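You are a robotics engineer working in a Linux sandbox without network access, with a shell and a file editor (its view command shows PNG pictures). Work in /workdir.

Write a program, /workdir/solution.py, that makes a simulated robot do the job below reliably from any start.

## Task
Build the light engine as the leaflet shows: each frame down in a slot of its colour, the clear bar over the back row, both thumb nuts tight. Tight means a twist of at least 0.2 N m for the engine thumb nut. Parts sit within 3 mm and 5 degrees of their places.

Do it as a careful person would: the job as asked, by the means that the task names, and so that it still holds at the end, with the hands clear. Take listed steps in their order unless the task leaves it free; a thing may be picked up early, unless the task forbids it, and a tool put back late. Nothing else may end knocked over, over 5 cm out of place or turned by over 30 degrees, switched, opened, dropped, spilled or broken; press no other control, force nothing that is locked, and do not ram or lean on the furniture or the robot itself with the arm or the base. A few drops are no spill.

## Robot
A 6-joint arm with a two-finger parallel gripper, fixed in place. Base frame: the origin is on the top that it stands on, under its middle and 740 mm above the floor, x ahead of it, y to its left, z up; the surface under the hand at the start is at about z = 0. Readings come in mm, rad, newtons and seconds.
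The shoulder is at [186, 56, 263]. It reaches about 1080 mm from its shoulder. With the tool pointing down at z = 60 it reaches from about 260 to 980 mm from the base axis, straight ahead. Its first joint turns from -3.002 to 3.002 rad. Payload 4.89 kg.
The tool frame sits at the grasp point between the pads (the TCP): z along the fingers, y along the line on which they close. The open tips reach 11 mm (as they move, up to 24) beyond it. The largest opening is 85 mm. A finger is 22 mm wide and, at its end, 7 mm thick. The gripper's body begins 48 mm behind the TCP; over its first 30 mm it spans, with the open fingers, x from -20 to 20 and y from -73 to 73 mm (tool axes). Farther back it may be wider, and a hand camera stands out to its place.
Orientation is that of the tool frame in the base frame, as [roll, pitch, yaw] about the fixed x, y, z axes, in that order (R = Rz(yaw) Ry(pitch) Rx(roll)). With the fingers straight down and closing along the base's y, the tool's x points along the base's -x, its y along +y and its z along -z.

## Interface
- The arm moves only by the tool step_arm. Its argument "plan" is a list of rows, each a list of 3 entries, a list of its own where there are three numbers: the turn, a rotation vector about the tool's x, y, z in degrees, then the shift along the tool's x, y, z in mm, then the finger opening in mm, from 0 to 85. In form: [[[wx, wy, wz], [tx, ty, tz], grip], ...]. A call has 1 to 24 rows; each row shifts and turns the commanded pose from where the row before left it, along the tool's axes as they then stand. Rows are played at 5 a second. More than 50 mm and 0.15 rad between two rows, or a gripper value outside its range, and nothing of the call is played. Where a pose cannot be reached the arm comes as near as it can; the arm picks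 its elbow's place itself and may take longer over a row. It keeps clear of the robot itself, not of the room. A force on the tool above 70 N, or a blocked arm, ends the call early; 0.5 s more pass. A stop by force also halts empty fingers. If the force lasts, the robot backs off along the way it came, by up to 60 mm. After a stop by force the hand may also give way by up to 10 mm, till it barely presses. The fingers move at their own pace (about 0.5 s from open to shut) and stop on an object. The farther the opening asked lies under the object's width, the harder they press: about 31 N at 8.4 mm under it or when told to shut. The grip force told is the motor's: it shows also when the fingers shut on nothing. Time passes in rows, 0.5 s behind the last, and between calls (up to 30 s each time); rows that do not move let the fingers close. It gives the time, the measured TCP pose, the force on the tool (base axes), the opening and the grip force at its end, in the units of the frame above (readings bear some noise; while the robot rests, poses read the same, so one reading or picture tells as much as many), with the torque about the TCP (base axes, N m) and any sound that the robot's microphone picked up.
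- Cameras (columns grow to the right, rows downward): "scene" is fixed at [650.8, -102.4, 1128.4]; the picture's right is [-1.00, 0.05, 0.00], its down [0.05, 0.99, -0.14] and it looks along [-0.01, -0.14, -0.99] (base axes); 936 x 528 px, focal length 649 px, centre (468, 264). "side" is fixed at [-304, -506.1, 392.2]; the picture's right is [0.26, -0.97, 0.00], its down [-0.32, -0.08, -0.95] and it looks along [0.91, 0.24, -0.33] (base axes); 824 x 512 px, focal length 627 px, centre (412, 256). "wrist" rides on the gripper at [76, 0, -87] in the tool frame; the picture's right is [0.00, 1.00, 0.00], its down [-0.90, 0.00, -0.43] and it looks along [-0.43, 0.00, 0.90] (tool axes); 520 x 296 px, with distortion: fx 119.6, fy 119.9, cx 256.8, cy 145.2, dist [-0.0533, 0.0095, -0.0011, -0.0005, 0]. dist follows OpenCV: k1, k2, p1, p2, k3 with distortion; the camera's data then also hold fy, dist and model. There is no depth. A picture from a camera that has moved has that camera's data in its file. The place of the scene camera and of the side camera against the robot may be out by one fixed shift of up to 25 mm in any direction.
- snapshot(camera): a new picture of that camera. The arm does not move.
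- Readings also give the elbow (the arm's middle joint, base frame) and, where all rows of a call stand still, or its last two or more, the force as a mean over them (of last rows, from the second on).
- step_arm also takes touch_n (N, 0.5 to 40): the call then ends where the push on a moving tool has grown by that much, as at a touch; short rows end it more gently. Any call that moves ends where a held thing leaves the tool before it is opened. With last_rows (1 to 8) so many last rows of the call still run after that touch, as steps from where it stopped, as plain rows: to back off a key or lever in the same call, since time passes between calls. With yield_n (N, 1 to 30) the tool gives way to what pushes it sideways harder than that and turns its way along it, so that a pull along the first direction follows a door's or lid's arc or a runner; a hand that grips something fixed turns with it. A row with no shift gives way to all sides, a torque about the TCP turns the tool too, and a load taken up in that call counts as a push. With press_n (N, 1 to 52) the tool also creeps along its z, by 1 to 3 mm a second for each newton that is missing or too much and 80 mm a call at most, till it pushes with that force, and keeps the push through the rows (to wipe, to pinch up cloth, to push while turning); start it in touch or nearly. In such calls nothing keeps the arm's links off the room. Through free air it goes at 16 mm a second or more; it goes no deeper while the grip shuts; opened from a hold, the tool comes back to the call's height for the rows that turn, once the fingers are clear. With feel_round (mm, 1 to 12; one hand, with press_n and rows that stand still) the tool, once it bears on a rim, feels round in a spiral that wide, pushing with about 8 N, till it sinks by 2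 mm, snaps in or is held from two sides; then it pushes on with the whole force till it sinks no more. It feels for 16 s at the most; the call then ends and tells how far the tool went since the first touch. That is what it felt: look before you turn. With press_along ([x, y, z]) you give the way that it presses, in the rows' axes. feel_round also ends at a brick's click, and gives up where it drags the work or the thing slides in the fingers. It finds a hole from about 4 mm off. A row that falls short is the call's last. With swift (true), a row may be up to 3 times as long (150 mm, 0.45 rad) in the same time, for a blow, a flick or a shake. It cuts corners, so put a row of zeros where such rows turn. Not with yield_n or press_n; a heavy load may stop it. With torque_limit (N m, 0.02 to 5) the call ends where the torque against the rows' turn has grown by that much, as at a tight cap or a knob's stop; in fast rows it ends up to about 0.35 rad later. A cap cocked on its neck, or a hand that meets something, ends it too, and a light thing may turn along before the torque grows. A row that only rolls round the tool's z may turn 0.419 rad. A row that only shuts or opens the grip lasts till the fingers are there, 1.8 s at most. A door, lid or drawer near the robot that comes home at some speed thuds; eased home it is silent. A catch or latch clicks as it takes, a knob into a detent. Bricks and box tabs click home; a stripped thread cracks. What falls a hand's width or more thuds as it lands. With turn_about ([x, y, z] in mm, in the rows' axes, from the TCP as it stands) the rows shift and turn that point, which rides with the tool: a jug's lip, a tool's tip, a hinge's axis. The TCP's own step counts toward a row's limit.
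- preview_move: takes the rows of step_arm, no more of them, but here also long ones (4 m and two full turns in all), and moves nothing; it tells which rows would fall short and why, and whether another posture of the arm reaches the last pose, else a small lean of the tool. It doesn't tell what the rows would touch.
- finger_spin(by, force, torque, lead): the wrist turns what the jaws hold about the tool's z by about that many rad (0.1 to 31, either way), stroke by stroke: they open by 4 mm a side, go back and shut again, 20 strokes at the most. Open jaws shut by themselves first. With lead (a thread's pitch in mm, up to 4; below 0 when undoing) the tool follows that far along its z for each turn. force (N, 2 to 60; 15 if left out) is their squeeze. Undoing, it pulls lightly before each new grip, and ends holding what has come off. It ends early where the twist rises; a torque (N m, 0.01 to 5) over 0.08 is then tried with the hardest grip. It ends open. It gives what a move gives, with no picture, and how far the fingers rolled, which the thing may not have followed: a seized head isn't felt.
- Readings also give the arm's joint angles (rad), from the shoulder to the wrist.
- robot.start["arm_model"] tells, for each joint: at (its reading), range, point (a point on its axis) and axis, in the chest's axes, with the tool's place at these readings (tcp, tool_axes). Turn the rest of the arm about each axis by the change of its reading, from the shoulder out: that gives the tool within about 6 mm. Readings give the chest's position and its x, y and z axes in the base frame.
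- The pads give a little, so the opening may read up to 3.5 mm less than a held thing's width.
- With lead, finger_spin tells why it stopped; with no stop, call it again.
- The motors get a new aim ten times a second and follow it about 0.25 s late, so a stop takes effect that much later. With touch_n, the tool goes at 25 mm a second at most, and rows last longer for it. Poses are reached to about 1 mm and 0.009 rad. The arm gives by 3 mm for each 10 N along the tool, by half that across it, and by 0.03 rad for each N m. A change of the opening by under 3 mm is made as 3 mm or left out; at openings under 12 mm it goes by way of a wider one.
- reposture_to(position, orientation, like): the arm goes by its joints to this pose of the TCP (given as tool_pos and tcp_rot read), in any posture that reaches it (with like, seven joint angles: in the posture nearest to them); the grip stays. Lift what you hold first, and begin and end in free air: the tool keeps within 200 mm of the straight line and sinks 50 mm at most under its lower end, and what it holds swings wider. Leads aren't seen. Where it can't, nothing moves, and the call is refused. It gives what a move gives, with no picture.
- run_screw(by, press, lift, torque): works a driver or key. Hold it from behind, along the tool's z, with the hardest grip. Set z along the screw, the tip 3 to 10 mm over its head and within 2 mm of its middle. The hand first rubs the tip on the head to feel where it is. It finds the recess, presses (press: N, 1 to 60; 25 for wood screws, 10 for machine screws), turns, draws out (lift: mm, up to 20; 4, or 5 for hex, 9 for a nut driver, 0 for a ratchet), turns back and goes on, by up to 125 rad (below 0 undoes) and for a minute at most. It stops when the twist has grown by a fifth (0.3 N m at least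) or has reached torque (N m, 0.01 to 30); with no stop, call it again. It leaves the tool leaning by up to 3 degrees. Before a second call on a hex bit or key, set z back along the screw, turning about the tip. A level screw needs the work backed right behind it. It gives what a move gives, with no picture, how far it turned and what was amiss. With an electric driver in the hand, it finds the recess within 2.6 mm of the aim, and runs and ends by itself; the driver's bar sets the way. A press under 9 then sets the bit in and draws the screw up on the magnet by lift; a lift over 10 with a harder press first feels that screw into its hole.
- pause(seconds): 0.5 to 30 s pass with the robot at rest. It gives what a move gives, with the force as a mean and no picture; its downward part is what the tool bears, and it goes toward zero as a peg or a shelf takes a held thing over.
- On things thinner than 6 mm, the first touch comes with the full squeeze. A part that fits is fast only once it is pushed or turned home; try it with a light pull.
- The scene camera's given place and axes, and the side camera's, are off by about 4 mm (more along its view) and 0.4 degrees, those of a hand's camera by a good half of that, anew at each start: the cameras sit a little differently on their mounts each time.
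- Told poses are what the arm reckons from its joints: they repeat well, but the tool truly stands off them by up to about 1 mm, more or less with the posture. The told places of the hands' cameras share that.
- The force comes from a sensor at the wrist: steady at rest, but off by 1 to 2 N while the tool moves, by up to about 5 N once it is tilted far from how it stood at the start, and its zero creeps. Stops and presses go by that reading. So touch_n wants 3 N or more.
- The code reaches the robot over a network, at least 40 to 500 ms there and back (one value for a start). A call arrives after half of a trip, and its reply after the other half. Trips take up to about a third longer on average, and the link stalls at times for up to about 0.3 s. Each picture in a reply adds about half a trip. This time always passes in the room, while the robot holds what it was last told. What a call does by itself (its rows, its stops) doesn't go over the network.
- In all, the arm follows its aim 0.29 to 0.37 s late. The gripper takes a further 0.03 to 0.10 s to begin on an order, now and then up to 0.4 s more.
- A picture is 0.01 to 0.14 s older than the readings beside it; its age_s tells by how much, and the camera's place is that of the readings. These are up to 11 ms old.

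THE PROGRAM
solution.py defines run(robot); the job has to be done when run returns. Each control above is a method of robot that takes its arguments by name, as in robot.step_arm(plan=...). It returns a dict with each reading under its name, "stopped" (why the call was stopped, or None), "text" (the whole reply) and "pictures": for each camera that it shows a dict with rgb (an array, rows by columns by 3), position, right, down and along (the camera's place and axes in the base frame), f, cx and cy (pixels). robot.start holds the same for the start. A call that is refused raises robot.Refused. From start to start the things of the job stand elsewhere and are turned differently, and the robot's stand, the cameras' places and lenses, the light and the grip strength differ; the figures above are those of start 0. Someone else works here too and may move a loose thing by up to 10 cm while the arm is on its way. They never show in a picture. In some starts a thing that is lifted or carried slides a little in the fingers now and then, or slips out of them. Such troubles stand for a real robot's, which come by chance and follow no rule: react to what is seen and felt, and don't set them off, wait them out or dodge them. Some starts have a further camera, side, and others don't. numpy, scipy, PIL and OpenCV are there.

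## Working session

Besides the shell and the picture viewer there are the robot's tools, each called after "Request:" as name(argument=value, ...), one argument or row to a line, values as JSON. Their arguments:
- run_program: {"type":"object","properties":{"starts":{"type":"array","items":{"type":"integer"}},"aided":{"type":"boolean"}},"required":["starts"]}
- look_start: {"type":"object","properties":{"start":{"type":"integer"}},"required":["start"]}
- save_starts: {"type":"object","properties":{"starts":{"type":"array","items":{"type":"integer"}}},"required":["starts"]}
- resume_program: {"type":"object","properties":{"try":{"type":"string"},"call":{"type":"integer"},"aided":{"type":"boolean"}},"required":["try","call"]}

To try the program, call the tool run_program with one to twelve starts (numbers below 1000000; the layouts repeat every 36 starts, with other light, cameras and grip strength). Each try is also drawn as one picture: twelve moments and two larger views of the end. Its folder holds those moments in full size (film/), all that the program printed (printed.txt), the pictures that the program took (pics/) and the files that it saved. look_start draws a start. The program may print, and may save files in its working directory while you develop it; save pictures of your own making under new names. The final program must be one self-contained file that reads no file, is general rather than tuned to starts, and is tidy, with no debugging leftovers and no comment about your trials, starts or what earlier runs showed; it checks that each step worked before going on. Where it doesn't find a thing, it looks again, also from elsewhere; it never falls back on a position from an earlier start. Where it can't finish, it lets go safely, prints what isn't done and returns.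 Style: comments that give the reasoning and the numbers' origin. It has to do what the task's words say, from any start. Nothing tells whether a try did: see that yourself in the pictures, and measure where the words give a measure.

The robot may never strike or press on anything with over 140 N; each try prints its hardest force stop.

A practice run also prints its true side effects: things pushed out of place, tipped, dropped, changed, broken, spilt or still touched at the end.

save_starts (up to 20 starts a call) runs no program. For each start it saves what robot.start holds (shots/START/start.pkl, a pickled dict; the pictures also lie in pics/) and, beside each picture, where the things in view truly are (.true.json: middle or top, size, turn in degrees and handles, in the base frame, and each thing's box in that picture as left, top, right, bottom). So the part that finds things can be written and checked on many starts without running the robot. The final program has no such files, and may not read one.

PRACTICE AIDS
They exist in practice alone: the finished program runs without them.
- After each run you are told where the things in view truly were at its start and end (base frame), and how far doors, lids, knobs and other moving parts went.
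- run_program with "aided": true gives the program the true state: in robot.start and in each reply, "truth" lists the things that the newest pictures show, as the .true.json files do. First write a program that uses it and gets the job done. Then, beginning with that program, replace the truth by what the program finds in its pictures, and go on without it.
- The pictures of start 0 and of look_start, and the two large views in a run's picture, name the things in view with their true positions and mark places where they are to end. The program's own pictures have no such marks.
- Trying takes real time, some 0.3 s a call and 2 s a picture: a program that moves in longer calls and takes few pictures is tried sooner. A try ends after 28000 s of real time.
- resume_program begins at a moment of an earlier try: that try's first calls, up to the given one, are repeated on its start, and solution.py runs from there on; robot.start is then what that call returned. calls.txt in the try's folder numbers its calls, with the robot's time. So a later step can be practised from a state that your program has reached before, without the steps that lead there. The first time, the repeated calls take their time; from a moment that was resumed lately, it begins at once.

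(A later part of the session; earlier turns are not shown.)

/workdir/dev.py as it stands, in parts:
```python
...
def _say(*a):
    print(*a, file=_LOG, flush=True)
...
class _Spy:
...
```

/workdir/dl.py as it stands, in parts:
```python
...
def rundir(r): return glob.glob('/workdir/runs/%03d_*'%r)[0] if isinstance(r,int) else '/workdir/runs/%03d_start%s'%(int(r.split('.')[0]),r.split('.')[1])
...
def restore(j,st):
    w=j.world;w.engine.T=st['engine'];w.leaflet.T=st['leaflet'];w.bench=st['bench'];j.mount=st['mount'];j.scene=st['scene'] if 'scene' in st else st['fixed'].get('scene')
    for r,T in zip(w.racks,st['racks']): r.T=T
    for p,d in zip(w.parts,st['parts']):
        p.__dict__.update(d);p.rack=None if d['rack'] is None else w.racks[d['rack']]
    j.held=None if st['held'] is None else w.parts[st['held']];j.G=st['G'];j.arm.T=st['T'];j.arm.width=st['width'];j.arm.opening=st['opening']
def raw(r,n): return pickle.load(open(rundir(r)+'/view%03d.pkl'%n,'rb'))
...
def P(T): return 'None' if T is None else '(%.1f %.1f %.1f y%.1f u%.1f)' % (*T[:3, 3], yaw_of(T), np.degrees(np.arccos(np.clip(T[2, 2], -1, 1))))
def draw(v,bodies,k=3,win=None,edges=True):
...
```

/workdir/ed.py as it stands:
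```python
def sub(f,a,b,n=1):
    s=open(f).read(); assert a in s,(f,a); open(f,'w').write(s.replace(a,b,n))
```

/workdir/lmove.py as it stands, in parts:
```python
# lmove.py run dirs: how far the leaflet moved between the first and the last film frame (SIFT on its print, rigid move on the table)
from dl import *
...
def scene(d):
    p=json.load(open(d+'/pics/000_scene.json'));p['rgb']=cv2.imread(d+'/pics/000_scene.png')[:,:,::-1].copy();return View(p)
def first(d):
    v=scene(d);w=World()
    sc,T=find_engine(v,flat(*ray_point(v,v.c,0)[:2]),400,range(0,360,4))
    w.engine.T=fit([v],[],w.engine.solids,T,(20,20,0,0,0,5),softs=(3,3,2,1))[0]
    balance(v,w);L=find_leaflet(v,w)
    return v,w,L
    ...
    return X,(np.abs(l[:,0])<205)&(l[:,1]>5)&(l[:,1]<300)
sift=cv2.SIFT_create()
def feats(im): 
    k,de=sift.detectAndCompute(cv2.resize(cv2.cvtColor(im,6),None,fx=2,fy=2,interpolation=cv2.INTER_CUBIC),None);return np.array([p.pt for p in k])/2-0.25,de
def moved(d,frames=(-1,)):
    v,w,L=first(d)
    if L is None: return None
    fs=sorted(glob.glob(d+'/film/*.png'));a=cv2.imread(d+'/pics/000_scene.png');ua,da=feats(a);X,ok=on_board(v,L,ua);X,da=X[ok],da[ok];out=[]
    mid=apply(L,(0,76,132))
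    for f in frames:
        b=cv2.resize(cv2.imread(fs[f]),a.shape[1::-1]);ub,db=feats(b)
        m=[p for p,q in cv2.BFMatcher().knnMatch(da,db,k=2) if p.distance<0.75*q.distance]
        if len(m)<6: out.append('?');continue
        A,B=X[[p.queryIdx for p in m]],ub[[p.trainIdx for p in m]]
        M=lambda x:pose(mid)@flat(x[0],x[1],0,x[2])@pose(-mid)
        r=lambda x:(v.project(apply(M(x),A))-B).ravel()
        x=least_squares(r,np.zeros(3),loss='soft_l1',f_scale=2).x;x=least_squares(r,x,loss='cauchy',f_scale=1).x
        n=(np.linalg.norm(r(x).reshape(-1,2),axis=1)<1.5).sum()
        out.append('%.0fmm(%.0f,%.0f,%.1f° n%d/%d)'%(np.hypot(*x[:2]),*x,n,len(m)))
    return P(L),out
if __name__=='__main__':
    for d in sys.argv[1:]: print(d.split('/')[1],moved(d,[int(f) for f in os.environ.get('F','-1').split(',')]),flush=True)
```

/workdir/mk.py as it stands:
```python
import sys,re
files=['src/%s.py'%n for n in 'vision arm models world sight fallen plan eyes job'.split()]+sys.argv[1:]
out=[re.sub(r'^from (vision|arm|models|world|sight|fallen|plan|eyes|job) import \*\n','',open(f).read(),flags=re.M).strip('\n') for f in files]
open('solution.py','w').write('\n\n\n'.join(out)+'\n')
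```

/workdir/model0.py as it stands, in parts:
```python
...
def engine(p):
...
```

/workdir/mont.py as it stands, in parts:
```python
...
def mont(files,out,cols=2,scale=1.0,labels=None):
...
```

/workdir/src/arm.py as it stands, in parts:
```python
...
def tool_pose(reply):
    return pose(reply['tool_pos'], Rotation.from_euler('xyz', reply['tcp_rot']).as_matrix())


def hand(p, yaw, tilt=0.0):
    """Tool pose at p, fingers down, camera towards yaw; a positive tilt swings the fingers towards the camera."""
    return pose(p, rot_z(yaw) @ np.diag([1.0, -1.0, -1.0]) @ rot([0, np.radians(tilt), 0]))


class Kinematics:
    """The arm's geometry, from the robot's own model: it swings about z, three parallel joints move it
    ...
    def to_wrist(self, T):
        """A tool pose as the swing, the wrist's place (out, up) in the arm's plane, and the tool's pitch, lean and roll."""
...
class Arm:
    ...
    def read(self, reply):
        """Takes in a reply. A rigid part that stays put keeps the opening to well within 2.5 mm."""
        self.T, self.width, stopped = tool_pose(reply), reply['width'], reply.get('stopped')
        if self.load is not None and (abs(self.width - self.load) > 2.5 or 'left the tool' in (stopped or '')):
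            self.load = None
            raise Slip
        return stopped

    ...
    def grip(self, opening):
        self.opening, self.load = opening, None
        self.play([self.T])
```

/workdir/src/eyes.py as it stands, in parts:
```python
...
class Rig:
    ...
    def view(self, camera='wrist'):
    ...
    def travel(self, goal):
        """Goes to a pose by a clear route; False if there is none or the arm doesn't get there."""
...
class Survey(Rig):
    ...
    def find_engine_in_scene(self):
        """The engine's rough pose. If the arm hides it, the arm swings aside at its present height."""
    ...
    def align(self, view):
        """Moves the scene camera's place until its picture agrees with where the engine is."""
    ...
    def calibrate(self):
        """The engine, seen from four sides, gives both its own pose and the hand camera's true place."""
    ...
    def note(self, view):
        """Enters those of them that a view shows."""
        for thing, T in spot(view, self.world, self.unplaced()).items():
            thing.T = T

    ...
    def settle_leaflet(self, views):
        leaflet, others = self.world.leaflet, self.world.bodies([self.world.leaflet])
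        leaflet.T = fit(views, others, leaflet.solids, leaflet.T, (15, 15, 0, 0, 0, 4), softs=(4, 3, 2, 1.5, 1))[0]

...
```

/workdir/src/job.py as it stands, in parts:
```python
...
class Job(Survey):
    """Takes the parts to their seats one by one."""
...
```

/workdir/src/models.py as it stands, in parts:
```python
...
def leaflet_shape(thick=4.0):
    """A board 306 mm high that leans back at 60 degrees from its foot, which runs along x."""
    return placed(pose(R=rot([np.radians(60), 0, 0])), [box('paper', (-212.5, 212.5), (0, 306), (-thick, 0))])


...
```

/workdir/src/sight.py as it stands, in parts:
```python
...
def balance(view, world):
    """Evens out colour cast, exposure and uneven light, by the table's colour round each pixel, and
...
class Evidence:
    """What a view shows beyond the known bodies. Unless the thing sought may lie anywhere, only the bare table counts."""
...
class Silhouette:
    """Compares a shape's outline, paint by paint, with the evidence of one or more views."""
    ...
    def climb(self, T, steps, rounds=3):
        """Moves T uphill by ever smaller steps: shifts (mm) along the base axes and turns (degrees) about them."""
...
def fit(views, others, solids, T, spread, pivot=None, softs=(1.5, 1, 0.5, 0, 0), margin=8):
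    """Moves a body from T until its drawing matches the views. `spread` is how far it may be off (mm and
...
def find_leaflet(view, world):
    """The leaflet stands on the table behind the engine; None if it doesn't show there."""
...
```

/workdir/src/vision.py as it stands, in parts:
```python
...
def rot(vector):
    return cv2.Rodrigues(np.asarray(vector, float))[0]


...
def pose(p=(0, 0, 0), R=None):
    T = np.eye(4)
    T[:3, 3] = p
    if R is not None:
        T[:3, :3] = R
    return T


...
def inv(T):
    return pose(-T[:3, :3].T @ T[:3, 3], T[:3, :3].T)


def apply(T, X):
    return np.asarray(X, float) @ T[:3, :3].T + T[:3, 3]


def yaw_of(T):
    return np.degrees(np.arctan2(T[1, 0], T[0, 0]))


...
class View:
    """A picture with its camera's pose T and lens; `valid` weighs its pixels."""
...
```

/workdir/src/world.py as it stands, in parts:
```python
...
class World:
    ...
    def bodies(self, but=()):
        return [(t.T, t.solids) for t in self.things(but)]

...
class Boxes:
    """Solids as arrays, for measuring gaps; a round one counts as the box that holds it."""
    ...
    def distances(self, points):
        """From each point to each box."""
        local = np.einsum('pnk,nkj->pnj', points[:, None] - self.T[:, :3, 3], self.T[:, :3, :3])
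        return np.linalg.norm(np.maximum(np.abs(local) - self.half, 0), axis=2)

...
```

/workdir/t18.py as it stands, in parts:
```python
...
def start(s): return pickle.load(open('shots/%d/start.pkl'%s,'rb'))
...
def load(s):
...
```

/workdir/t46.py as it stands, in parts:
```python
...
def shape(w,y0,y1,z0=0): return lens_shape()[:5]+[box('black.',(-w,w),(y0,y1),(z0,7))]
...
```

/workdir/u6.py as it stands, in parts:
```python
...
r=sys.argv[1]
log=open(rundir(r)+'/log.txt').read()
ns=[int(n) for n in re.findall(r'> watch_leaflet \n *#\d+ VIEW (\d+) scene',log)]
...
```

```bash
cd /workdir && export OMP_NUM_THREADS=1 OPENBLAS_NUM_THREADS=1 && python3 - <<'E'
from ed import sub
sub('lmove.py',"b=cv2.resize(cv2.imread(fs[f]),a.shape[1::-1]);ub,db=feats(b)","b=cv2.resize(cv2.imread(fs[f])[:361] if PAD else cv2.imread(fs[f]),a.shape[1::-1]);ub,db=feats(b)")
sub('lmove.py',"sift=cv2.SIFT_create()","sift=cv2.SIFT_create();PAD=0")
import cv2,numpy as np,glob
s=cv2.SIFT_create()
for d in ('runs/033_start90','runs/026_start5'):
    a=cv2.imread(d+'/pics/000_scene.png');b=cv2.imread(sorted(glob.glob(d+'/film/*.png'))[0])
    ka,da=s.detectAndCompute(a,None);kb,db=s.detectAndCompute(b,None)
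    m=[p for p,q in cv2.BFMatcher().knnMatch(da,db,k=2) if p.distance<0.7*q.distance]
    M,i=cv2.estimateAffine2D(np.float32([kb[p.trainIdx].pt for p in m]),np.float32([ka[p.queryIdx].pt for p in m]));print(M.round(3),i.sum())
E
```

```text
[[  1.463   0.     -0.076]
 [  0.      1.461 -27.258]] 237
[[  1.463   0.      0.058]
 [  0.      1.462 -27.581]] 339
```

```bash
cd /workdir && export OMP_NUM_THREADS=1 OPENBLAS_NUM_THREADS=1 && python3 - <<'E'
from ed import sub
sub('lmove.py',"b=cv2.resize(cv2.imread(fs[f])[:361] if PAD else cv2.imread(fs[f]),a.shape[1::-1])","b=cv2.warpAffine(cv2.imread(fs[f]),np.float32([[1.4625,0,0.1],[0,1.4625,-27.5]]),a.shape[1::-1],flags=cv2.INTER_CUBIC)")
E
F=0,-1 python3 lmove.py runs/02[46789]_* runs/03[1234]_* 2>&1 | sed 's/ -\?0.0 y/ y/; s/ u0.0//' | tr -d "'[]"
```

```text
024_start0 ((630.1 -553.5 y175.5), 0mm(0,0,0.0° n178/201), 3mm(1,-2,-0.3° n109/131))
024_start10 ((575.2 -115.4 y1.3), 0mm(-0,-0,0.0° n289/338), 11mm(2,11,1.5° n188/246))
024_start12 ((584.6 -143.3 y-0.5), 0mm(-0,-0,0.0° n168/191), 0mm(-0,0,0.2° n62/91))
024_start14 ((503.0 -35.9 y-2.1), 0mm(-0,-0,0.0° n295/350), 6mm(1,6,0.3° n219/281))
024_start16 ((491.2 -82.1 y0.0), 0mm(-0,-0,0.0° n257/324), 2mm(-1,2,-0.0° n163/214))
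024_start21 None
024_start25 ((599.8 -539.6 y-176.2), 0mm(-0,0,0.0° n405/441), 2mm(-0,-2,0.3° n339/380))
024_start9 ((624.2 -91.5 y-0.2), 0mm(-0,-0,-0.0° n228/259), 101mm(-95,35,-77.1° n1/37))
026_start1 ((469.9 -92.1 y30.0), 0mm(-0,-0,-0.0° n318/362), 0mm(-0,-0,-0.0° n172/217))
026_start11 ((616.3 -526.2 y-178.3), 0mm(0,0,0.0° n407/459), 0mm(0,0,0.0° n401/482))
026_start16 ((491.2 -82.1 y0.0), 0mm(-0,-0,0.0° n257/324), 0mm(-0,-0,0.0° n218/282))
026_start17 ((620.7 -121.3 y0.8), 0mm(-0,-0,-0.0° n311/379), 1mm(0,1,-0.4° n217/291))
026_start19 ((579.5 -92.1 y-3.1), 0mm(-0,0,-0.0° n371/394), 1mm(0,1,-0.2° n254/286))
026_start2 ((568.3 -544.3 y172.9), 0mm(0,-0,0.0° n359/406), 0mm(0,-0,0.0° n331/364))
026_start20 ((629.6 -534.1 y-177.6), 0mm(0,0,0.0° n339/401), 0mm(0,0,0.0° n333/390))
026_start5 ((494.7 -1.2 y2.8), 0mm(-0,-0,-0.0° n284/342), 0mm(-0,-0,0.0° n159/235))
026_start6 ((520.2 -94.9 y0.5), 0mm(-0,-0,-0.0° n280/328), 0mm(-0,-0,0.0° n206/270))
026_start9 ((624.2 -91.5 y-0.2), 0mm(-0,-0,-0.0° n228/259), 7mm(-1,7,1.7° n170/216))
027_start18 ((429.4 -145.4 y0.4), 0mm(-0,-0,-0.0° n166/195), 54mm(50,-21,2.4° n49/87))
027_start32 ((456.3 -100.6 y-1.0), 0mm(-0,-0,0.0° n404/452), 39mm(31,-25,3.0° n211/246))
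027_start33 ((505.2 -107.0 y5.4), 0mm(-0,-0,0.0° n195/235), 0mm(-0,-0,0.0° n101/145))
027_start37 ((443.9 -12.4 y-2.7), 0mm(0,0,-0.0° n331/365), 0mm(0,0,-0.0° n297/332))
028_start13 ((602.3 -460.1 y178.5), 0mm(0,-0,0.0° n424/491), 0mm(0,-0,-0.0° n413/493))
028_start22 ((674.5 39.9 y-10.6), 0mm(-0,-0,0.0° n173/200), 0mm(-0,-0,0.0° n89/116))
028_start54 ((428.2 -133.9 y0.6), 0mm(0,0,0.0° n190/212), 65mm(64,-9,5.7° n102/138))
028_start8 ((857.9 55.4 y-137.2), 0mm(0,0,0.0° n278/342), 0mm(0,0,-0.0° n275/339))
029_start23 ((759.1 17.2 y-42.1), 0mm(-0,-0,-0.0° n242/299), 0mm(-0,-0,0.0° n214/293))
029_start24 ((606.4 62.2 y1.6), 0mm(-0,-0,0.0° n289/363), 0mm(-0,-0,0.0° n243/353))
029_start26 ((375.9 206.9 y73.4), 0mm(-0,0,0.1° n41/55), 217mm(171,135,80.6° n1/16))
029_start27 ((649.4 56.8 y2.4), 0mm(-0,0,-0.0° n317/393), 0mm(-0,0,0.0° n245/314))
031_start28 ((585.9 -126.2 y1.4), 0mm(-0,-0,0.0° n393/479), 0mm(-0,-0,0.0° n324/412))
031_start29 ((749.5 41.2 y-43.5), 0mm(-0,-0,0.0° n441/492), 0mm(-0,-0,0.0° n410/461))
031_start30 ((591.7 -111.6 y-2.1), 0mm(-0,-0,-0.0° n259/303), 0mm(-0,-0,0.1° n128/175))
031_start31 ((621.1 -564.3 y177.5), 0mm(0,0,-0.0° n242/285), 0mm(0,0,-0.0° n206/249))
032_start104729 ((477.9 2.4 y1.8), 0mm(0,-0,0.0° n136/162), 0mm(0,0,-0.1° n69/99))
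032_start51 None
032_start70 ((559.3 -123.8 y-9.0), 0mm(-0,-0,-0.1° n109/123), 108mm(-97,-47,-48.5° n3/47))
032_start71 ((711.2 -61.9 y2.5), 0mm(-0,-0,0.0° n290/374), 0mm(-0,-0,0.0° n274/341))
032_start76 ((707.9 -31.1 y1.5), 0mm(-0,-0,-0.0° n519/610), 0mm(-0,-0,0.0° n481/576))
033_start104 ((453.5 -95.6 y-1.3), 0mm(-0,-0,0.0° n208/250), 40mm(30,-27,3.6° n67/103))
033_start314159 ((761.9 25.7 y-41.7), 0mm(0,-0,0.0° n201/241), 0mm(0,-0,-0.0° n200/236))
033_start43 ((639.6 -526.3 y-176.7), 0mm(-0,-0,0.0° n343/408), 0mm(-0,-0,0.0° n313/381))
033_start58 ((674.6 49.0 y-11.2), 0mm(-0,-0,0.0° n350/417), 0mm(-0,-0,0.0° n336/400))
033_start90 ((432.1 -139.5 y0.9), 0mm(0,-0,-0.0° n233/283), 55mm(51,-22,2.1° n151/226))
034_start104 ((453.5 -95.6 y-1.3), 0mm(-0,-0,0.0° n208/250), 42mm(30,-29,4.1° n86/125))
034_start43 ((639.6 -526.3 y-176.7), 0mm(-0,-0,0.0° n343/408), 0mm(-0,-0,0.0° n325/385))
034_start70 ((559.3 -123.8 y-9.0), 0mm(-0,-0,-0.1° n109/123), 141mm(-135,-42,-64.9° n3/54))
```

```bash
cd /workdir && export OMP_NUM_THREADS=1 OPENBLAS_NUM_THREADS=1 && cat > u8.py <<'E'
from lmove import *
rows=[]
for d in sorted(glob.glob('shots/*'),key=lambda s:int(s.split('/')[1])):
    n=int(d.split('/')[1])
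    if n>35: continue
    v,w,L=first(d)
    st=pickle.load(open(d+'/start.pkl','rb'));k=Kinematics(st)
    if L is None: print(n,'none');continue
    L=fit([v],w.bodies(),w.leaflet.solids,L,(15,15,0,0,0,4),softs=(3,2,1))[0]
    dist=Boxes([(L,w.leaflet.solids)]).distances(k.base[None]).min()
    side=d+'/pics/000_side.json';ang=None
    if os.path.exists(side):
        c=apply(inv(L),json.load(open(side))['position']);ang=np.degrees(np.arctan2(c[1]-76,c[0]));rows.append((n,ang,L))
    print(n,P(L),'base',k.base[:2].round(),'dist %.0f'%dist,'swing %.0f'%np.degrees(k.to_wrist(tool_pose(st))[0]),'side %s'%(ang and round(ang)),'rel',apply(inv(w.engine.T),L[:3,3]).round()[:2])
pickle.dump(rows,open('leafside.pkl','wb'))
E
python3 u8.py | sed 's/ -\?0.0 y/ y/; s/ u0.0//'
```

```text
0 (635.0 -542.0 y177.9) base [60.  0.] dist 697 swing -66 side -5 rel [-36. 163.]
1 (470.6 -91.0 y30.4) base [59.  0.] dist 162 swing -52 side -69 rel [-129.   84.]
2 (575.1 -542.7 y171.2) base [60.  0.] dist 650 swing -63 side 1 rel [ 15. 167.]
3 (574.4 -106.1 y0.5) base [59.  0.] dist 304 swing -41 side -39 rel [ 29. 173.]
5 (484.2 -5.6 y2.4) base [60.  0.] dist 238 swing -81 side -45 rel [-118.  167.]
6 (514.8 -97.3 y-0.3) base [60.  0.] dist 248 swing -63 side -49 rel [-27. 183.]
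7 (632.0 -523.4 y-178.0) base [60.  0.] dist 693 swing -35 side -131 rel [-44. 138.]
8 (861.4 55.3 y-137.8) base [60.  0.] dist 701 swing 14 side -30 rel [-38. 184.]
9 (619.6 -91.2 y-0.1) base [59.  0.] dist 352 swing -11 side -51 rel [ 71. 179.]
10 (567.8 -121.3 y1.7) base [60.  0.] dist 292 swing -69 side -53 rel [ 13. 153.]
11 (614.9 -524.1 y-175.3) base [60.  0.] dist 693 swing -78 side -26 rel [-11. 146.]
12 (576.5 -144.1 y-1.8) base [60.  0.] dist 309 swing -15 side -38 rel [ 77. 128.]
13 (610.7 -457.4 y177.4) base [60.  0.] dist 620 swing -26 side -122 rel [  3. 183.]
14 (501.5 -37.6 y-2.4) base [60.  0.] dist 257 swing -80 side -29 rel [ 12. 185.]
15 (350.5 99.7 y-34.5) base [59.  0.] dist 346 swing -12 side 32 rel [-257.  317.]
16 (489.3 -86.3 y2.1) base [60.  0.] dist 218 swing -88 side -44 rel [-11. 190.]
17 (617.8 -122.5 y0.7) base [59.  0.] dist 345 swing -18 side -49 rel [ 64. 146.]
18 (425.9 -145.2 y1.2) base [59.  0.] dist 151 swing -0 side -41 rel [-66. 137.]
19 (572.2 -101.0 y-4.7) base [60.  0.] dist 317 swing -99 side -41 rel [ 24. 171.]
20 (634.3 -532.0 y-178.2) base [60.  0.] dist 700 swing -84 side -127 rel [-32. 149.]
21 none
22 (674.2 36.9 y-7.9) base [59.  0.] dist 457 swing -25 side -46 rel [ 74. 207.]
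23 (755.5 20.6 y-41.3) base [58.  1.] dist 620 swing -17 side -35 rel [ 19. 174.]
24 (604.0 56.5 y2.9) base [59.  0.] dist 369 swing -75 side -52 rel [  6. 184.]
25 (602.1 -537.5 y-176.5) base [60.  0.] dist 694 swing -23 side -126 rel [ -0. 160.]
26 (379.5 211.6 y75.3) base [59.  0.] dist 124 swing 5 side -69 rel [-232.  428.]
27 (638.3 56.0 y2.5) base [60.  0.] dist 400 swing -72 side -53 rel [ 40. 180.]
28 (579.9 -128.1 y1.4) base [59.  0.] dist 305 swing -41 side -33 rel [ 31. 151.]
29 (739.7 46.2 y-44.4) base [58.  1.] dist 623 swing -52 side -43 rel [-11. 180.]
30 (589.4 -120.9 y-0.7) base [60.  0.] dist 320 swing -94 side -55 rel [ 39. 156.]
31 (623.0 -552.4 y179.7) base [60.  0.] dist 704 swing -72 side -126 rel [-31. 173.]
32 (452.1 -99.5 y-1.8) base [60.  0.] dist 191 swing -1 side -38 rel [  1. 181.]
33 (490.2 -100.7 y0.2) base [59.  0.] dist 223 swing 1 side -119 rel [-56. 170.]
34 (471.9 -98.8 y-2.1) base [59.  0.] dist 212 swing -11 side -48 rel [-29. 165.]
35 (705.6 -63.5 y3.4) base [60.  0.] dist 430 swing -1 side -41 rel [102. 151.]
```

```bash
cd /workdir && export OMP_NUM_THREADS=1 OPENBLAS_NUM_THREADS=1 && cat > u9.py <<'E'
from dl import *
import json
rows={n:L for n,a,L in pickle.load(open('leafside.pkl','rb'))}
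ims=[]
for n in (0,2,11,8):
    p=json.load(open(f'shots/{n}/pics/000_side.json'));p['rgb']=cv2.imread(f'shots/{n}/pics/000_side.png')[:,:,::-1].copy();v=View(p)
    ims.append(draw(v,[(rows[n],leaflet_shape())],1))
mont(ims,'v/a.png',2,1)
E
python3 u9.py
```

```text
(no output)
```

View /workdir/v/a.png

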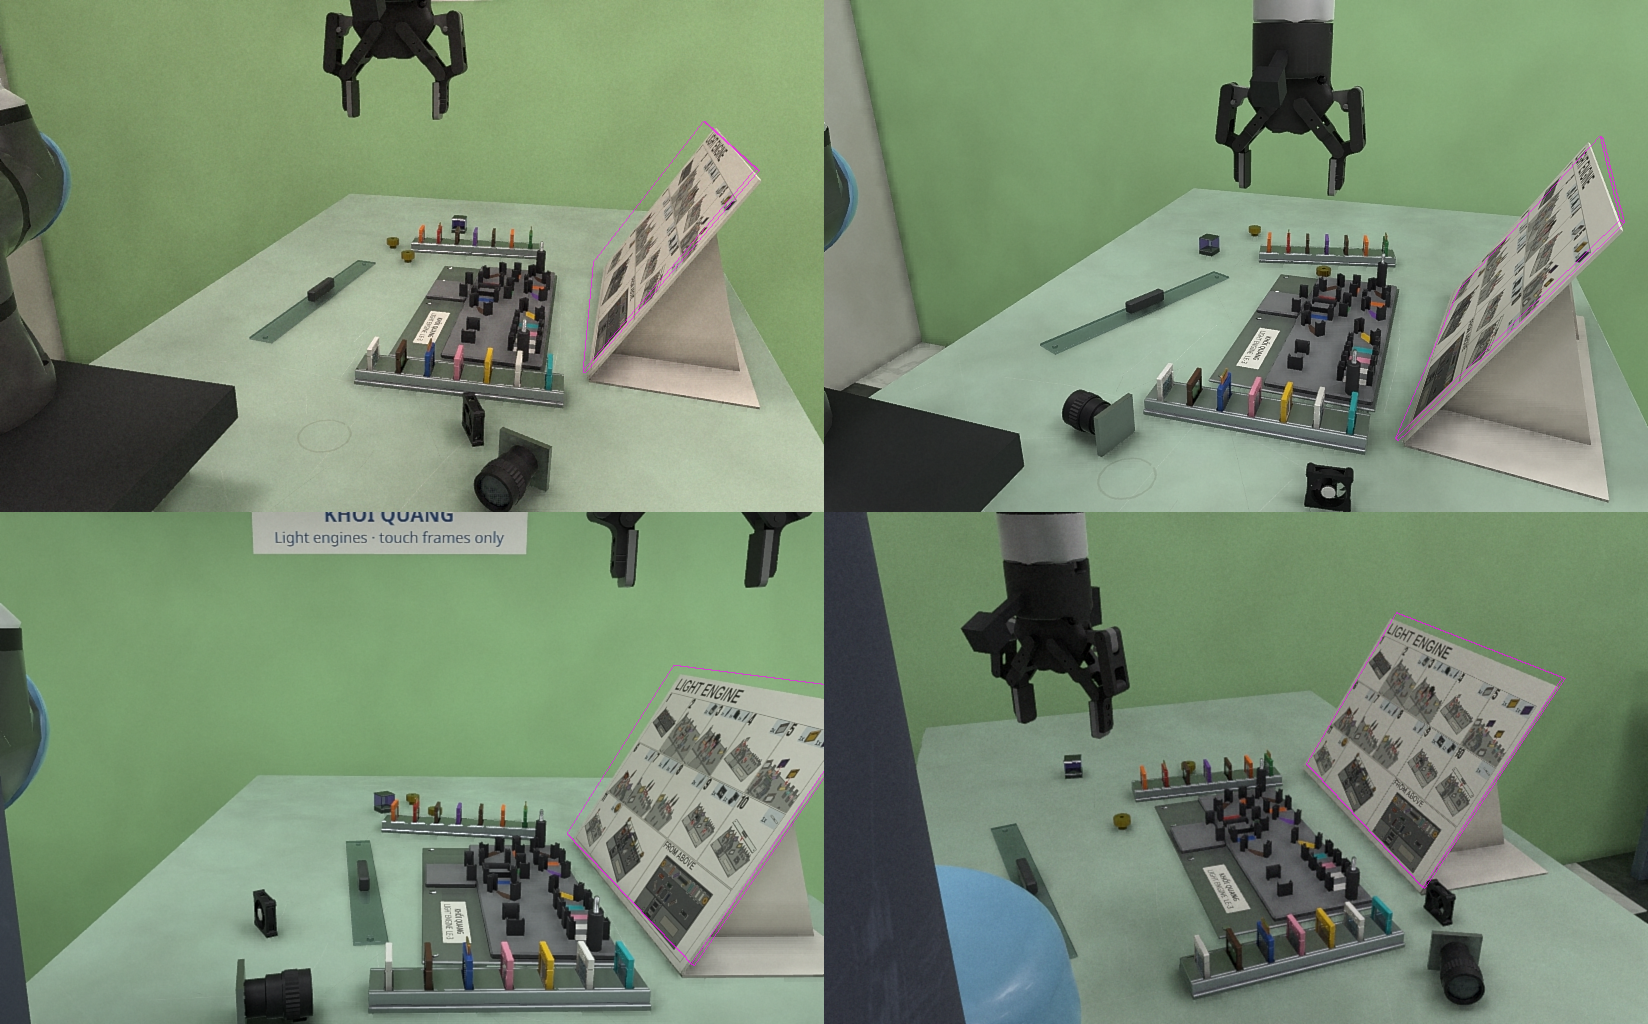

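```bash
cd /workdir && export OMP_NUM_THREADS=1 OPENBLAS_NUM_THREADS=1 && cat > u10.py <<'E'
from dl import *
import re
def survey_views(r):
    log=open(rundir(r)+'/log.txt').read();head=log[:log.index('< calibrate')]
    ns=[(int(n),c) for n,c in re.findall(r'VIEW (\d+) (\w+)',head)]
    last=ns[-1][0];st=raw(r,last+1)['state'];j=None;vs=[]
    for n,c in [x for x in ns if x[1]=='scene'][-1:]+[x for x in ns if x[1]=='wrist']:
        d=raw(r,n);d['state'].update(mount=st['mount'],scene=st['scene'],engine=st['engine'],leaflet=st['leaflet'],bench=st['bench'])
        if j is None: j,_=load(r,n)
        restore(j,d['state']);j.robot.picture=d['picture'];vs.append(j.view(c))
    return j,vs,st
if __name__=='__main__':
  for r in sys.argv[1:]:
    j,vs,st=survey_views(r);w=j.world;lf=w.leaflet
    if lf.T is None: print(r,'none');continue
    for v in vs: balance(v,w)
    A=find_leaflet(vs[0],w);o=w.bodies([lf]);t=time.time()
    B=Silhouette(lf.solids,[Evidence(v,o) for v in vs]).climb(A,(16,16,0,0,0,4),5)
    C=fit(vs,o,lf.solids,B,(5,5,0,0,0,2),softs=(2,1.5,1,0.5))[0]
    print(r,'old',P(st['leaflet']),'scene',P(A),'climb',P(B),'fit',P(C),'d%.0f'%Boxes([(C,lf.solids)]).distances(j.kin.base[None]).min(),'%.1fs'%(time.time()-t),flush=True)
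E
python3 u10.py 34.70 34.104 34.43 28.54 27.18 27.32 27.33 27.37 26.1 26.16 26.5 26.6 29.26 31.30 28.22 | sed 's/ -\?0.0 y/ y/g; s/ u0.0//g'
```

```text
34.70 old (489.1 -95.6 y5.1) scene (489.7 -72.3 y7.6) climb (484.5 -99.0 y0.1) fit (489.6 -101.1 y2.8) d214 3.5s
34.104 old (459.2 -93.2 y2.1) scene (457.2 -89.5 y-1.1) climb (457.2 -94.5 y-0.3) fit (454.8 -99.2 y-0.6) d190 1.0s
34.43 old (642.7 -521.7 y-179.8) scene (636.2 -521.6 y-177.4) climb (635.9 -522.7 y-177.1) fit (637.1 -520.8 y-178.3) d693 1.5s
28.54 old (432.3 -138.1 y2.1) scene (436.9 -137.6 y1.1) climb (442.0 -135.5 y1.9) fit (443.5 -134.4 y2.8) d165 1.2s
27.18 old (436.8 -131.5 y2.3) scene (436.5 -133.7 y0.8) climb (443.6 -135.6 y2.3) fit (445.8 -134.6 y4.1) d164 1.2s
27.32 old (456.4 -97.8 y0.4) scene (458.5 -90.8 y-0.7) climb (456.2 -90.8 y-1.0) fit (455.0 -97.5 y-0.3) d189 1.0s
27.33 old (502.4 -113.1 y5.0) scene (506.0 -106.4 y5.8) climb (508.7 -108.3 y6.3) fit (508.6 -115.6 y6.0) d223 1.3s
27.37 old (450.4 -18.0 y-0.4) scene (452.0 -9.3 y-1.6) climb (456.3 -16.4 y0.1) fit (453.2 -18.2 y-0.8) d217 1.2s
26.1 old (451.7 -16.7 y-0.1) scene (452.0 -6.7 y-2.1) climb (457.1 -14.8 y0.9) fit (452.8 -18.7 y-0.4) d216 1.1s
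26.16 old (491.0 -81.3 y2.5) scene (493.7 -73.5 y-0.1) climb (493.3 -75.5 y0.4) fit (491.3 -81.3 y2.8) d218 1.3s
26.5 old (482.7 -9.4 y3.1) scene (484.8 1.0 y2.6) climb (488.2 -5.9 y3.6) fit (483.5 -10.7 y3.0) d234 1.4s
26.6 old (526.7 -94.7 y1.8) scene (529.4 -82.2 y0.3) climb (532.8 -85.2 y1.3) fit (529.0 -93.6 y1.4) d257 1.2s
29.26 none
31.30 old (593.3 -112.2 y2.1) scene (595.3 -105.6 y-2.2) climb (592.3 -107.6 y-2.2) fit (590.8 -117.6 y-1.4) d324 1.3s
28.22 old (673.2 28.8 y-9.1) scene (673.4 37.0 y-10.4) climb (669.7 38.3 y-11.7) fit (673.0 30.3 y-9.6) d459 1.0s
```

```bash
cd /workdir && export OMP_NUM_THREADS=1 OPENBLAS_NUM_THREADS=1 && cat > u11.py <<'E'
from u10 import *
ims=[]
for r in ('34.70','27.18','29.26'):
    j,vs,st=survey_views(r);lf=j.world.leaflet
    for v in vs[:1]: ims.append(cv2.resize(draw(v,[(lf.T,lf.solids)] if lf.T is not None else [],1),(624,352),interpolation=cv2.INTER_AREA))
    for v in sorted(vs[1:],key=lambda v:-v.T[:3,2]@j.world.engine.T[:3,1])[:2]: ims.append(cv2.resize(draw(v,[(lf.T,lf.solids)] if lf.T is not None else [],2),(624,352),interpolation=cv2.INTER_AREA))
mont(ims,'v/a.png',3,1)
E
python3 u11.py
```

```text
(no output)
```

View /workdir/v/a.png

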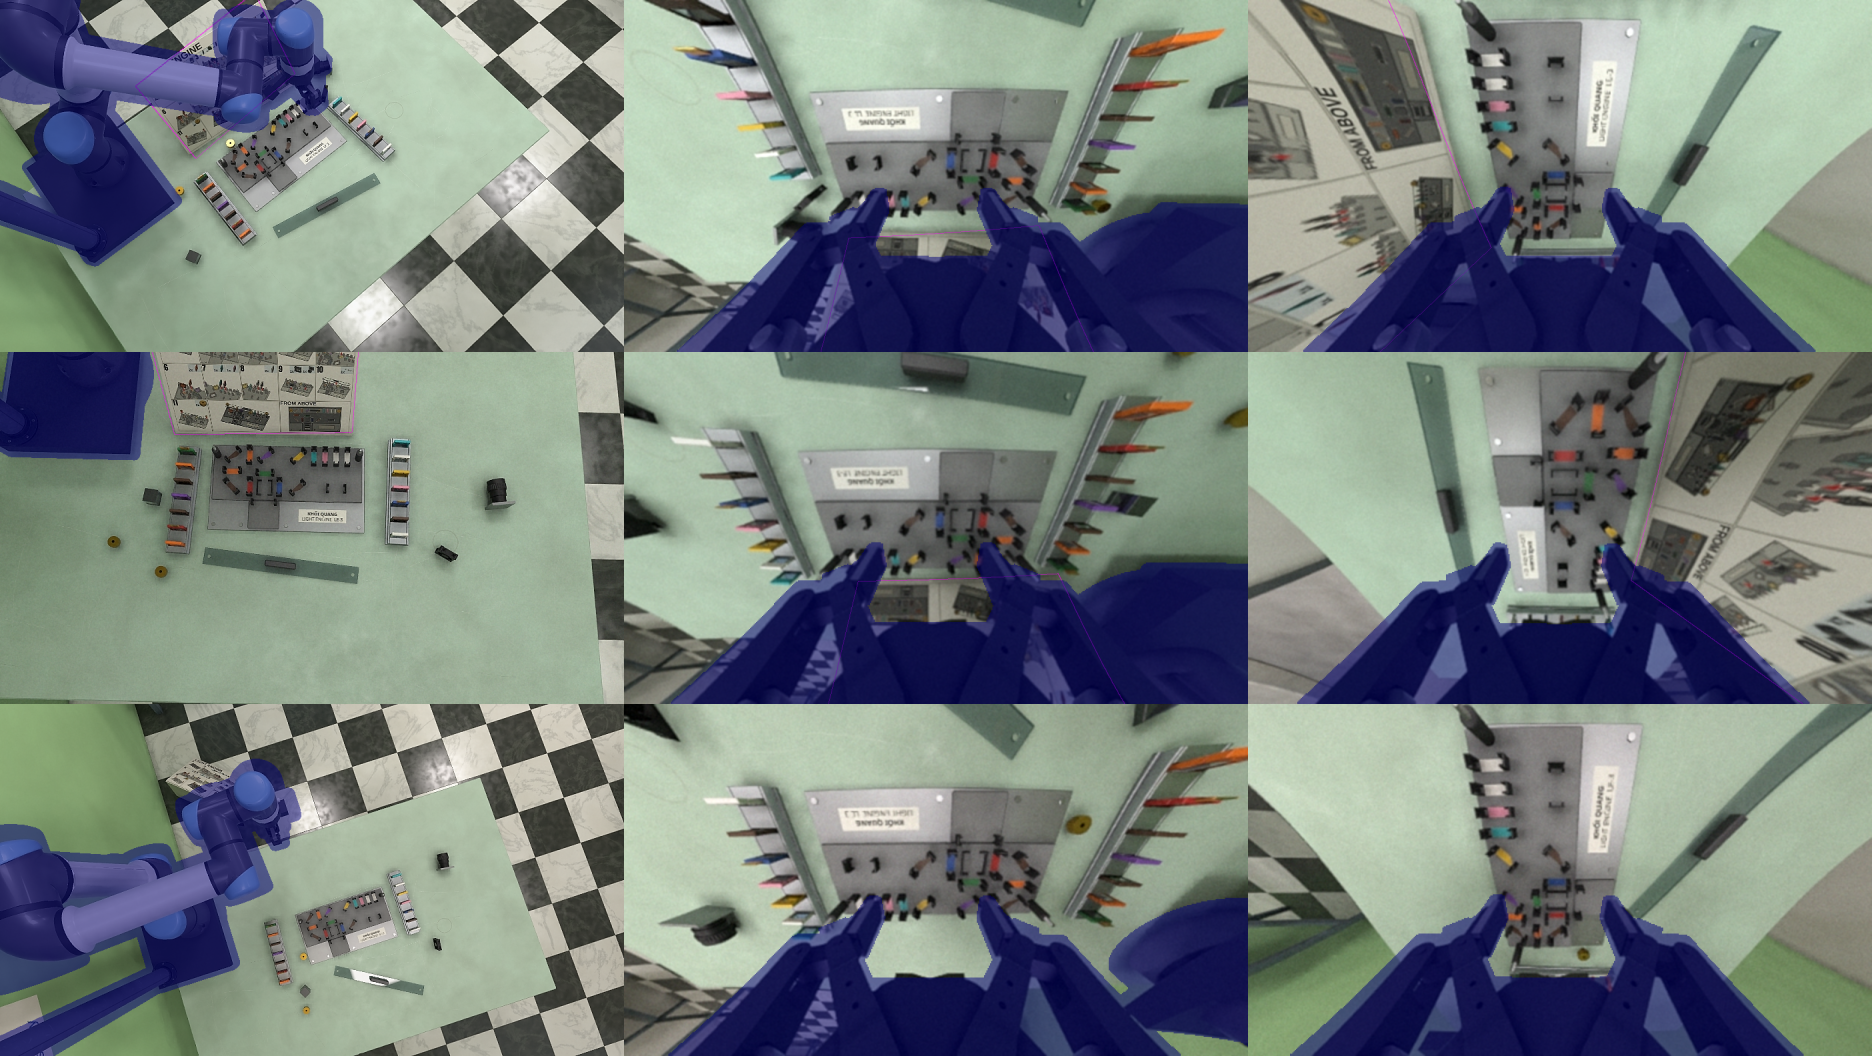

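```bash
cd /workdir && cat > tl.py <<'E'
def run(robot):
    pickle.dump({k: v for k, v in robot.start.items() if k not in ('pictures', 'truth')}, open('start.pkl', 'wb'))
    j=Job(_Spy(robot));w=j.world
    scene=j.find_engine_in_scene();j.align(scene);views=j.calibrate();j.align(scene);j.settle_leaflet(views+[scene]);j.note(scene);j.view('scene')
    B=w.leaflet.T@pose(R=rot([np.radians(60),0,0]));j.arm.grip(60)
    for x,back,s in ((0,80,1),(100,80,1),(100,80,-1),(0,80,-1),(0,160,-1),(0,160,1)):
        T=B@pose((x,306+back,0),np.array([[s,0,0],[0,0,-1],[0,s,0.]]))
        _say('GO',x,back,s,j.travel(T));j.view()
    j.view('scene')
    for x in (0,150):
        T=hand(apply(w.leaflet.T,(x,-30,230)),yaw_of(w.leaflet.T)-90,-35);_say('GO front',j.travel(T));j.view()
    j.view('scene')
E
python3 mk.py dev.py tl.py
```

```text
(no output)
```

Request:
run_program(
  starts=[18],
)

```text
start 18: the program ran to its end; ended at 92 s after 40 calls; force stops 0; side effects: none; picture: runs/036_start18/film.png
truly, at the start (base frame, mm): relay lens middle [255.0, -408.0, 26.0], turned -3.0 degrees; red picture panel middle [257.0, -372.0, 31.0], turned -3.0 degrees; fold mirror middle [259.0, -336.0, 26.0], turned -3.0 degrees; purple dichroic mirror middle [261.0, -300.0, 26.0], turned -3.0 degrees; fold mirror middle [262.0, -264.0, 26.0], turned -3.0 degrees; relay lens middle [264.0, -229.0, 26.0], turned -3.0 degrees; green picture panel middle [266.0, -193.0, 31.0], turned -3.0 degrees; lens array middle [754.0, -377.0, 26.0], turned -2.0 degrees; fold mirror middle [755.0, -341.0, 26.0], turned -2.0 degrees; blue picture panel middle [756.0, -305.0, 31.0], turned -2.0 degrees; polarising plate middle [757.0, -269.0, 26.0], turned -2.0 degrees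; yellow dichroic mirror middle [758.0, -233.0, 26.0], turned -2.0 degrees; lens array middle [760.0, -197.0, 26.0], turned -2.0 degrees; condenser lens middle [761.0, -161.0, 26.0], turned -2.0 degrees; combining prism middle [191.0, -300.0, 17.0], turned 83.0 degrees; flanged zoom lens middle [982.0, -274.0, 24.0], turned -173.0 degrees
truly, at the end (base frame, mm): relay lens middle [255.0, -408.0, 26.0], turned -3.0 degrees; red picture panel middle [257.0, -372.0, 31.0], turned -3.0 degrees; fold mirror middle [259.0, -336.0, 26.0], turned -3.0 degrees; purple dichroic mirror middle [261.0, -300.0, 26.0], turned -3.0 degrees; fold mirror middle [262.0, -264.0, 26.0], turned -3.0 degrees; relay lens middle [264.0, -229.0, 26.0], turned -3.0 degrees; green picture panel middle [266.0, -193.0, 31.0], turned -3.0 degrees; lens array middle [754.0, -377.0, 26.0], turned -2.0 degrees; fold mirror middle [755.0, -341.0, 26.0], turned -2.0 degrees; blue picture panel middle [756.0, -305.0, 31.0], turned -2.0 degrees; polarising plate middle [757.0, -269.0, 26.0], turned -2.0 degrees; yellow dichroic mirror middle [758.0, -233.0, 26.0], turned -2.0 degrees; lens array middle [760.0, -197.0, 26.0], turned -2.0 degrees; condenser lens middle [761.0, -161.0, 26.0], turned -2.0 degrees; combining prism middle [191.0, -300.0, 17.0], turned 83.0 degrees; flanged zoom lens middle [982.0, -274.0, 24.0], turned -173.0 degrees
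```

```bash
cd /workdir && export OMP_NUM_THREADS=1 OPENBLAS_NUM_THREADS=1 && grep -E "GO|VIEW|= leaflet|NOROUTE|preview" runs/036_start18/log.txt | tr '\n' ' ' | sed 's/  */ /g'; python3 lmove.py runs/036_start18; cat > u12.py <<'E'
from dl import *
ims=[];j=None
for n in range(6,17):
    j,v=load('36.18',n,j);lf=j.world.leaflet
    im=draw(v,[(lf.T,lf.solids)],2 if v.w<600 else 1);im=cv2.resize(im,(624,352),interpolation=cv2.INTER_AREA);cv2.putText(im,str(n),(5,22),0,.8,(0,0,255),2);ims.append(im)
mont(ims,'v/a.png',3,1)
E
python3 u12.py
```

```text
 #1 VIEW 1 scene #5 VIEW 2 wrist #8 VIEW 3 wrist #11 VIEW 4 wrist #15 VIEW 5 wrist = leaflet (433.9 -130.1 -0.0 y2.0 u0.0) #16 VIEW 6 scene = NOROUTE (492.7 -281.8 129.4 y-0.2 u179.8) (427.2 62.8 334.3 y2.0 u150.0) GO 0 80 1 False #18 VIEW 7 wrist = NOROUTE (492.7 -281.8 129.4 y-0.2 u179.8) (527.1 66.3 334.3 y2.0 u150.0) GO 100 80 1 False #19 VIEW 8 wrist GO 100 80 -1 True #23 VIEW 9 wrist GO 0 80 -1 True #26 VIEW 10 wrist GO 0 160 -1 True #29 VIEW 11 wrist GO 0 160 1 True #32 VIEW 12 wrist #33 VIEW 13 scene GO front True #36 VIEW 14 wrist GO front True #39 VIEW 15 wrist #40 VIEW 16 scene 036_start18 ('(429.4 -145.4 -0.0 y0.4 u0.0)', ['0mm(-0,0,0.0° n32/61)'])
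```

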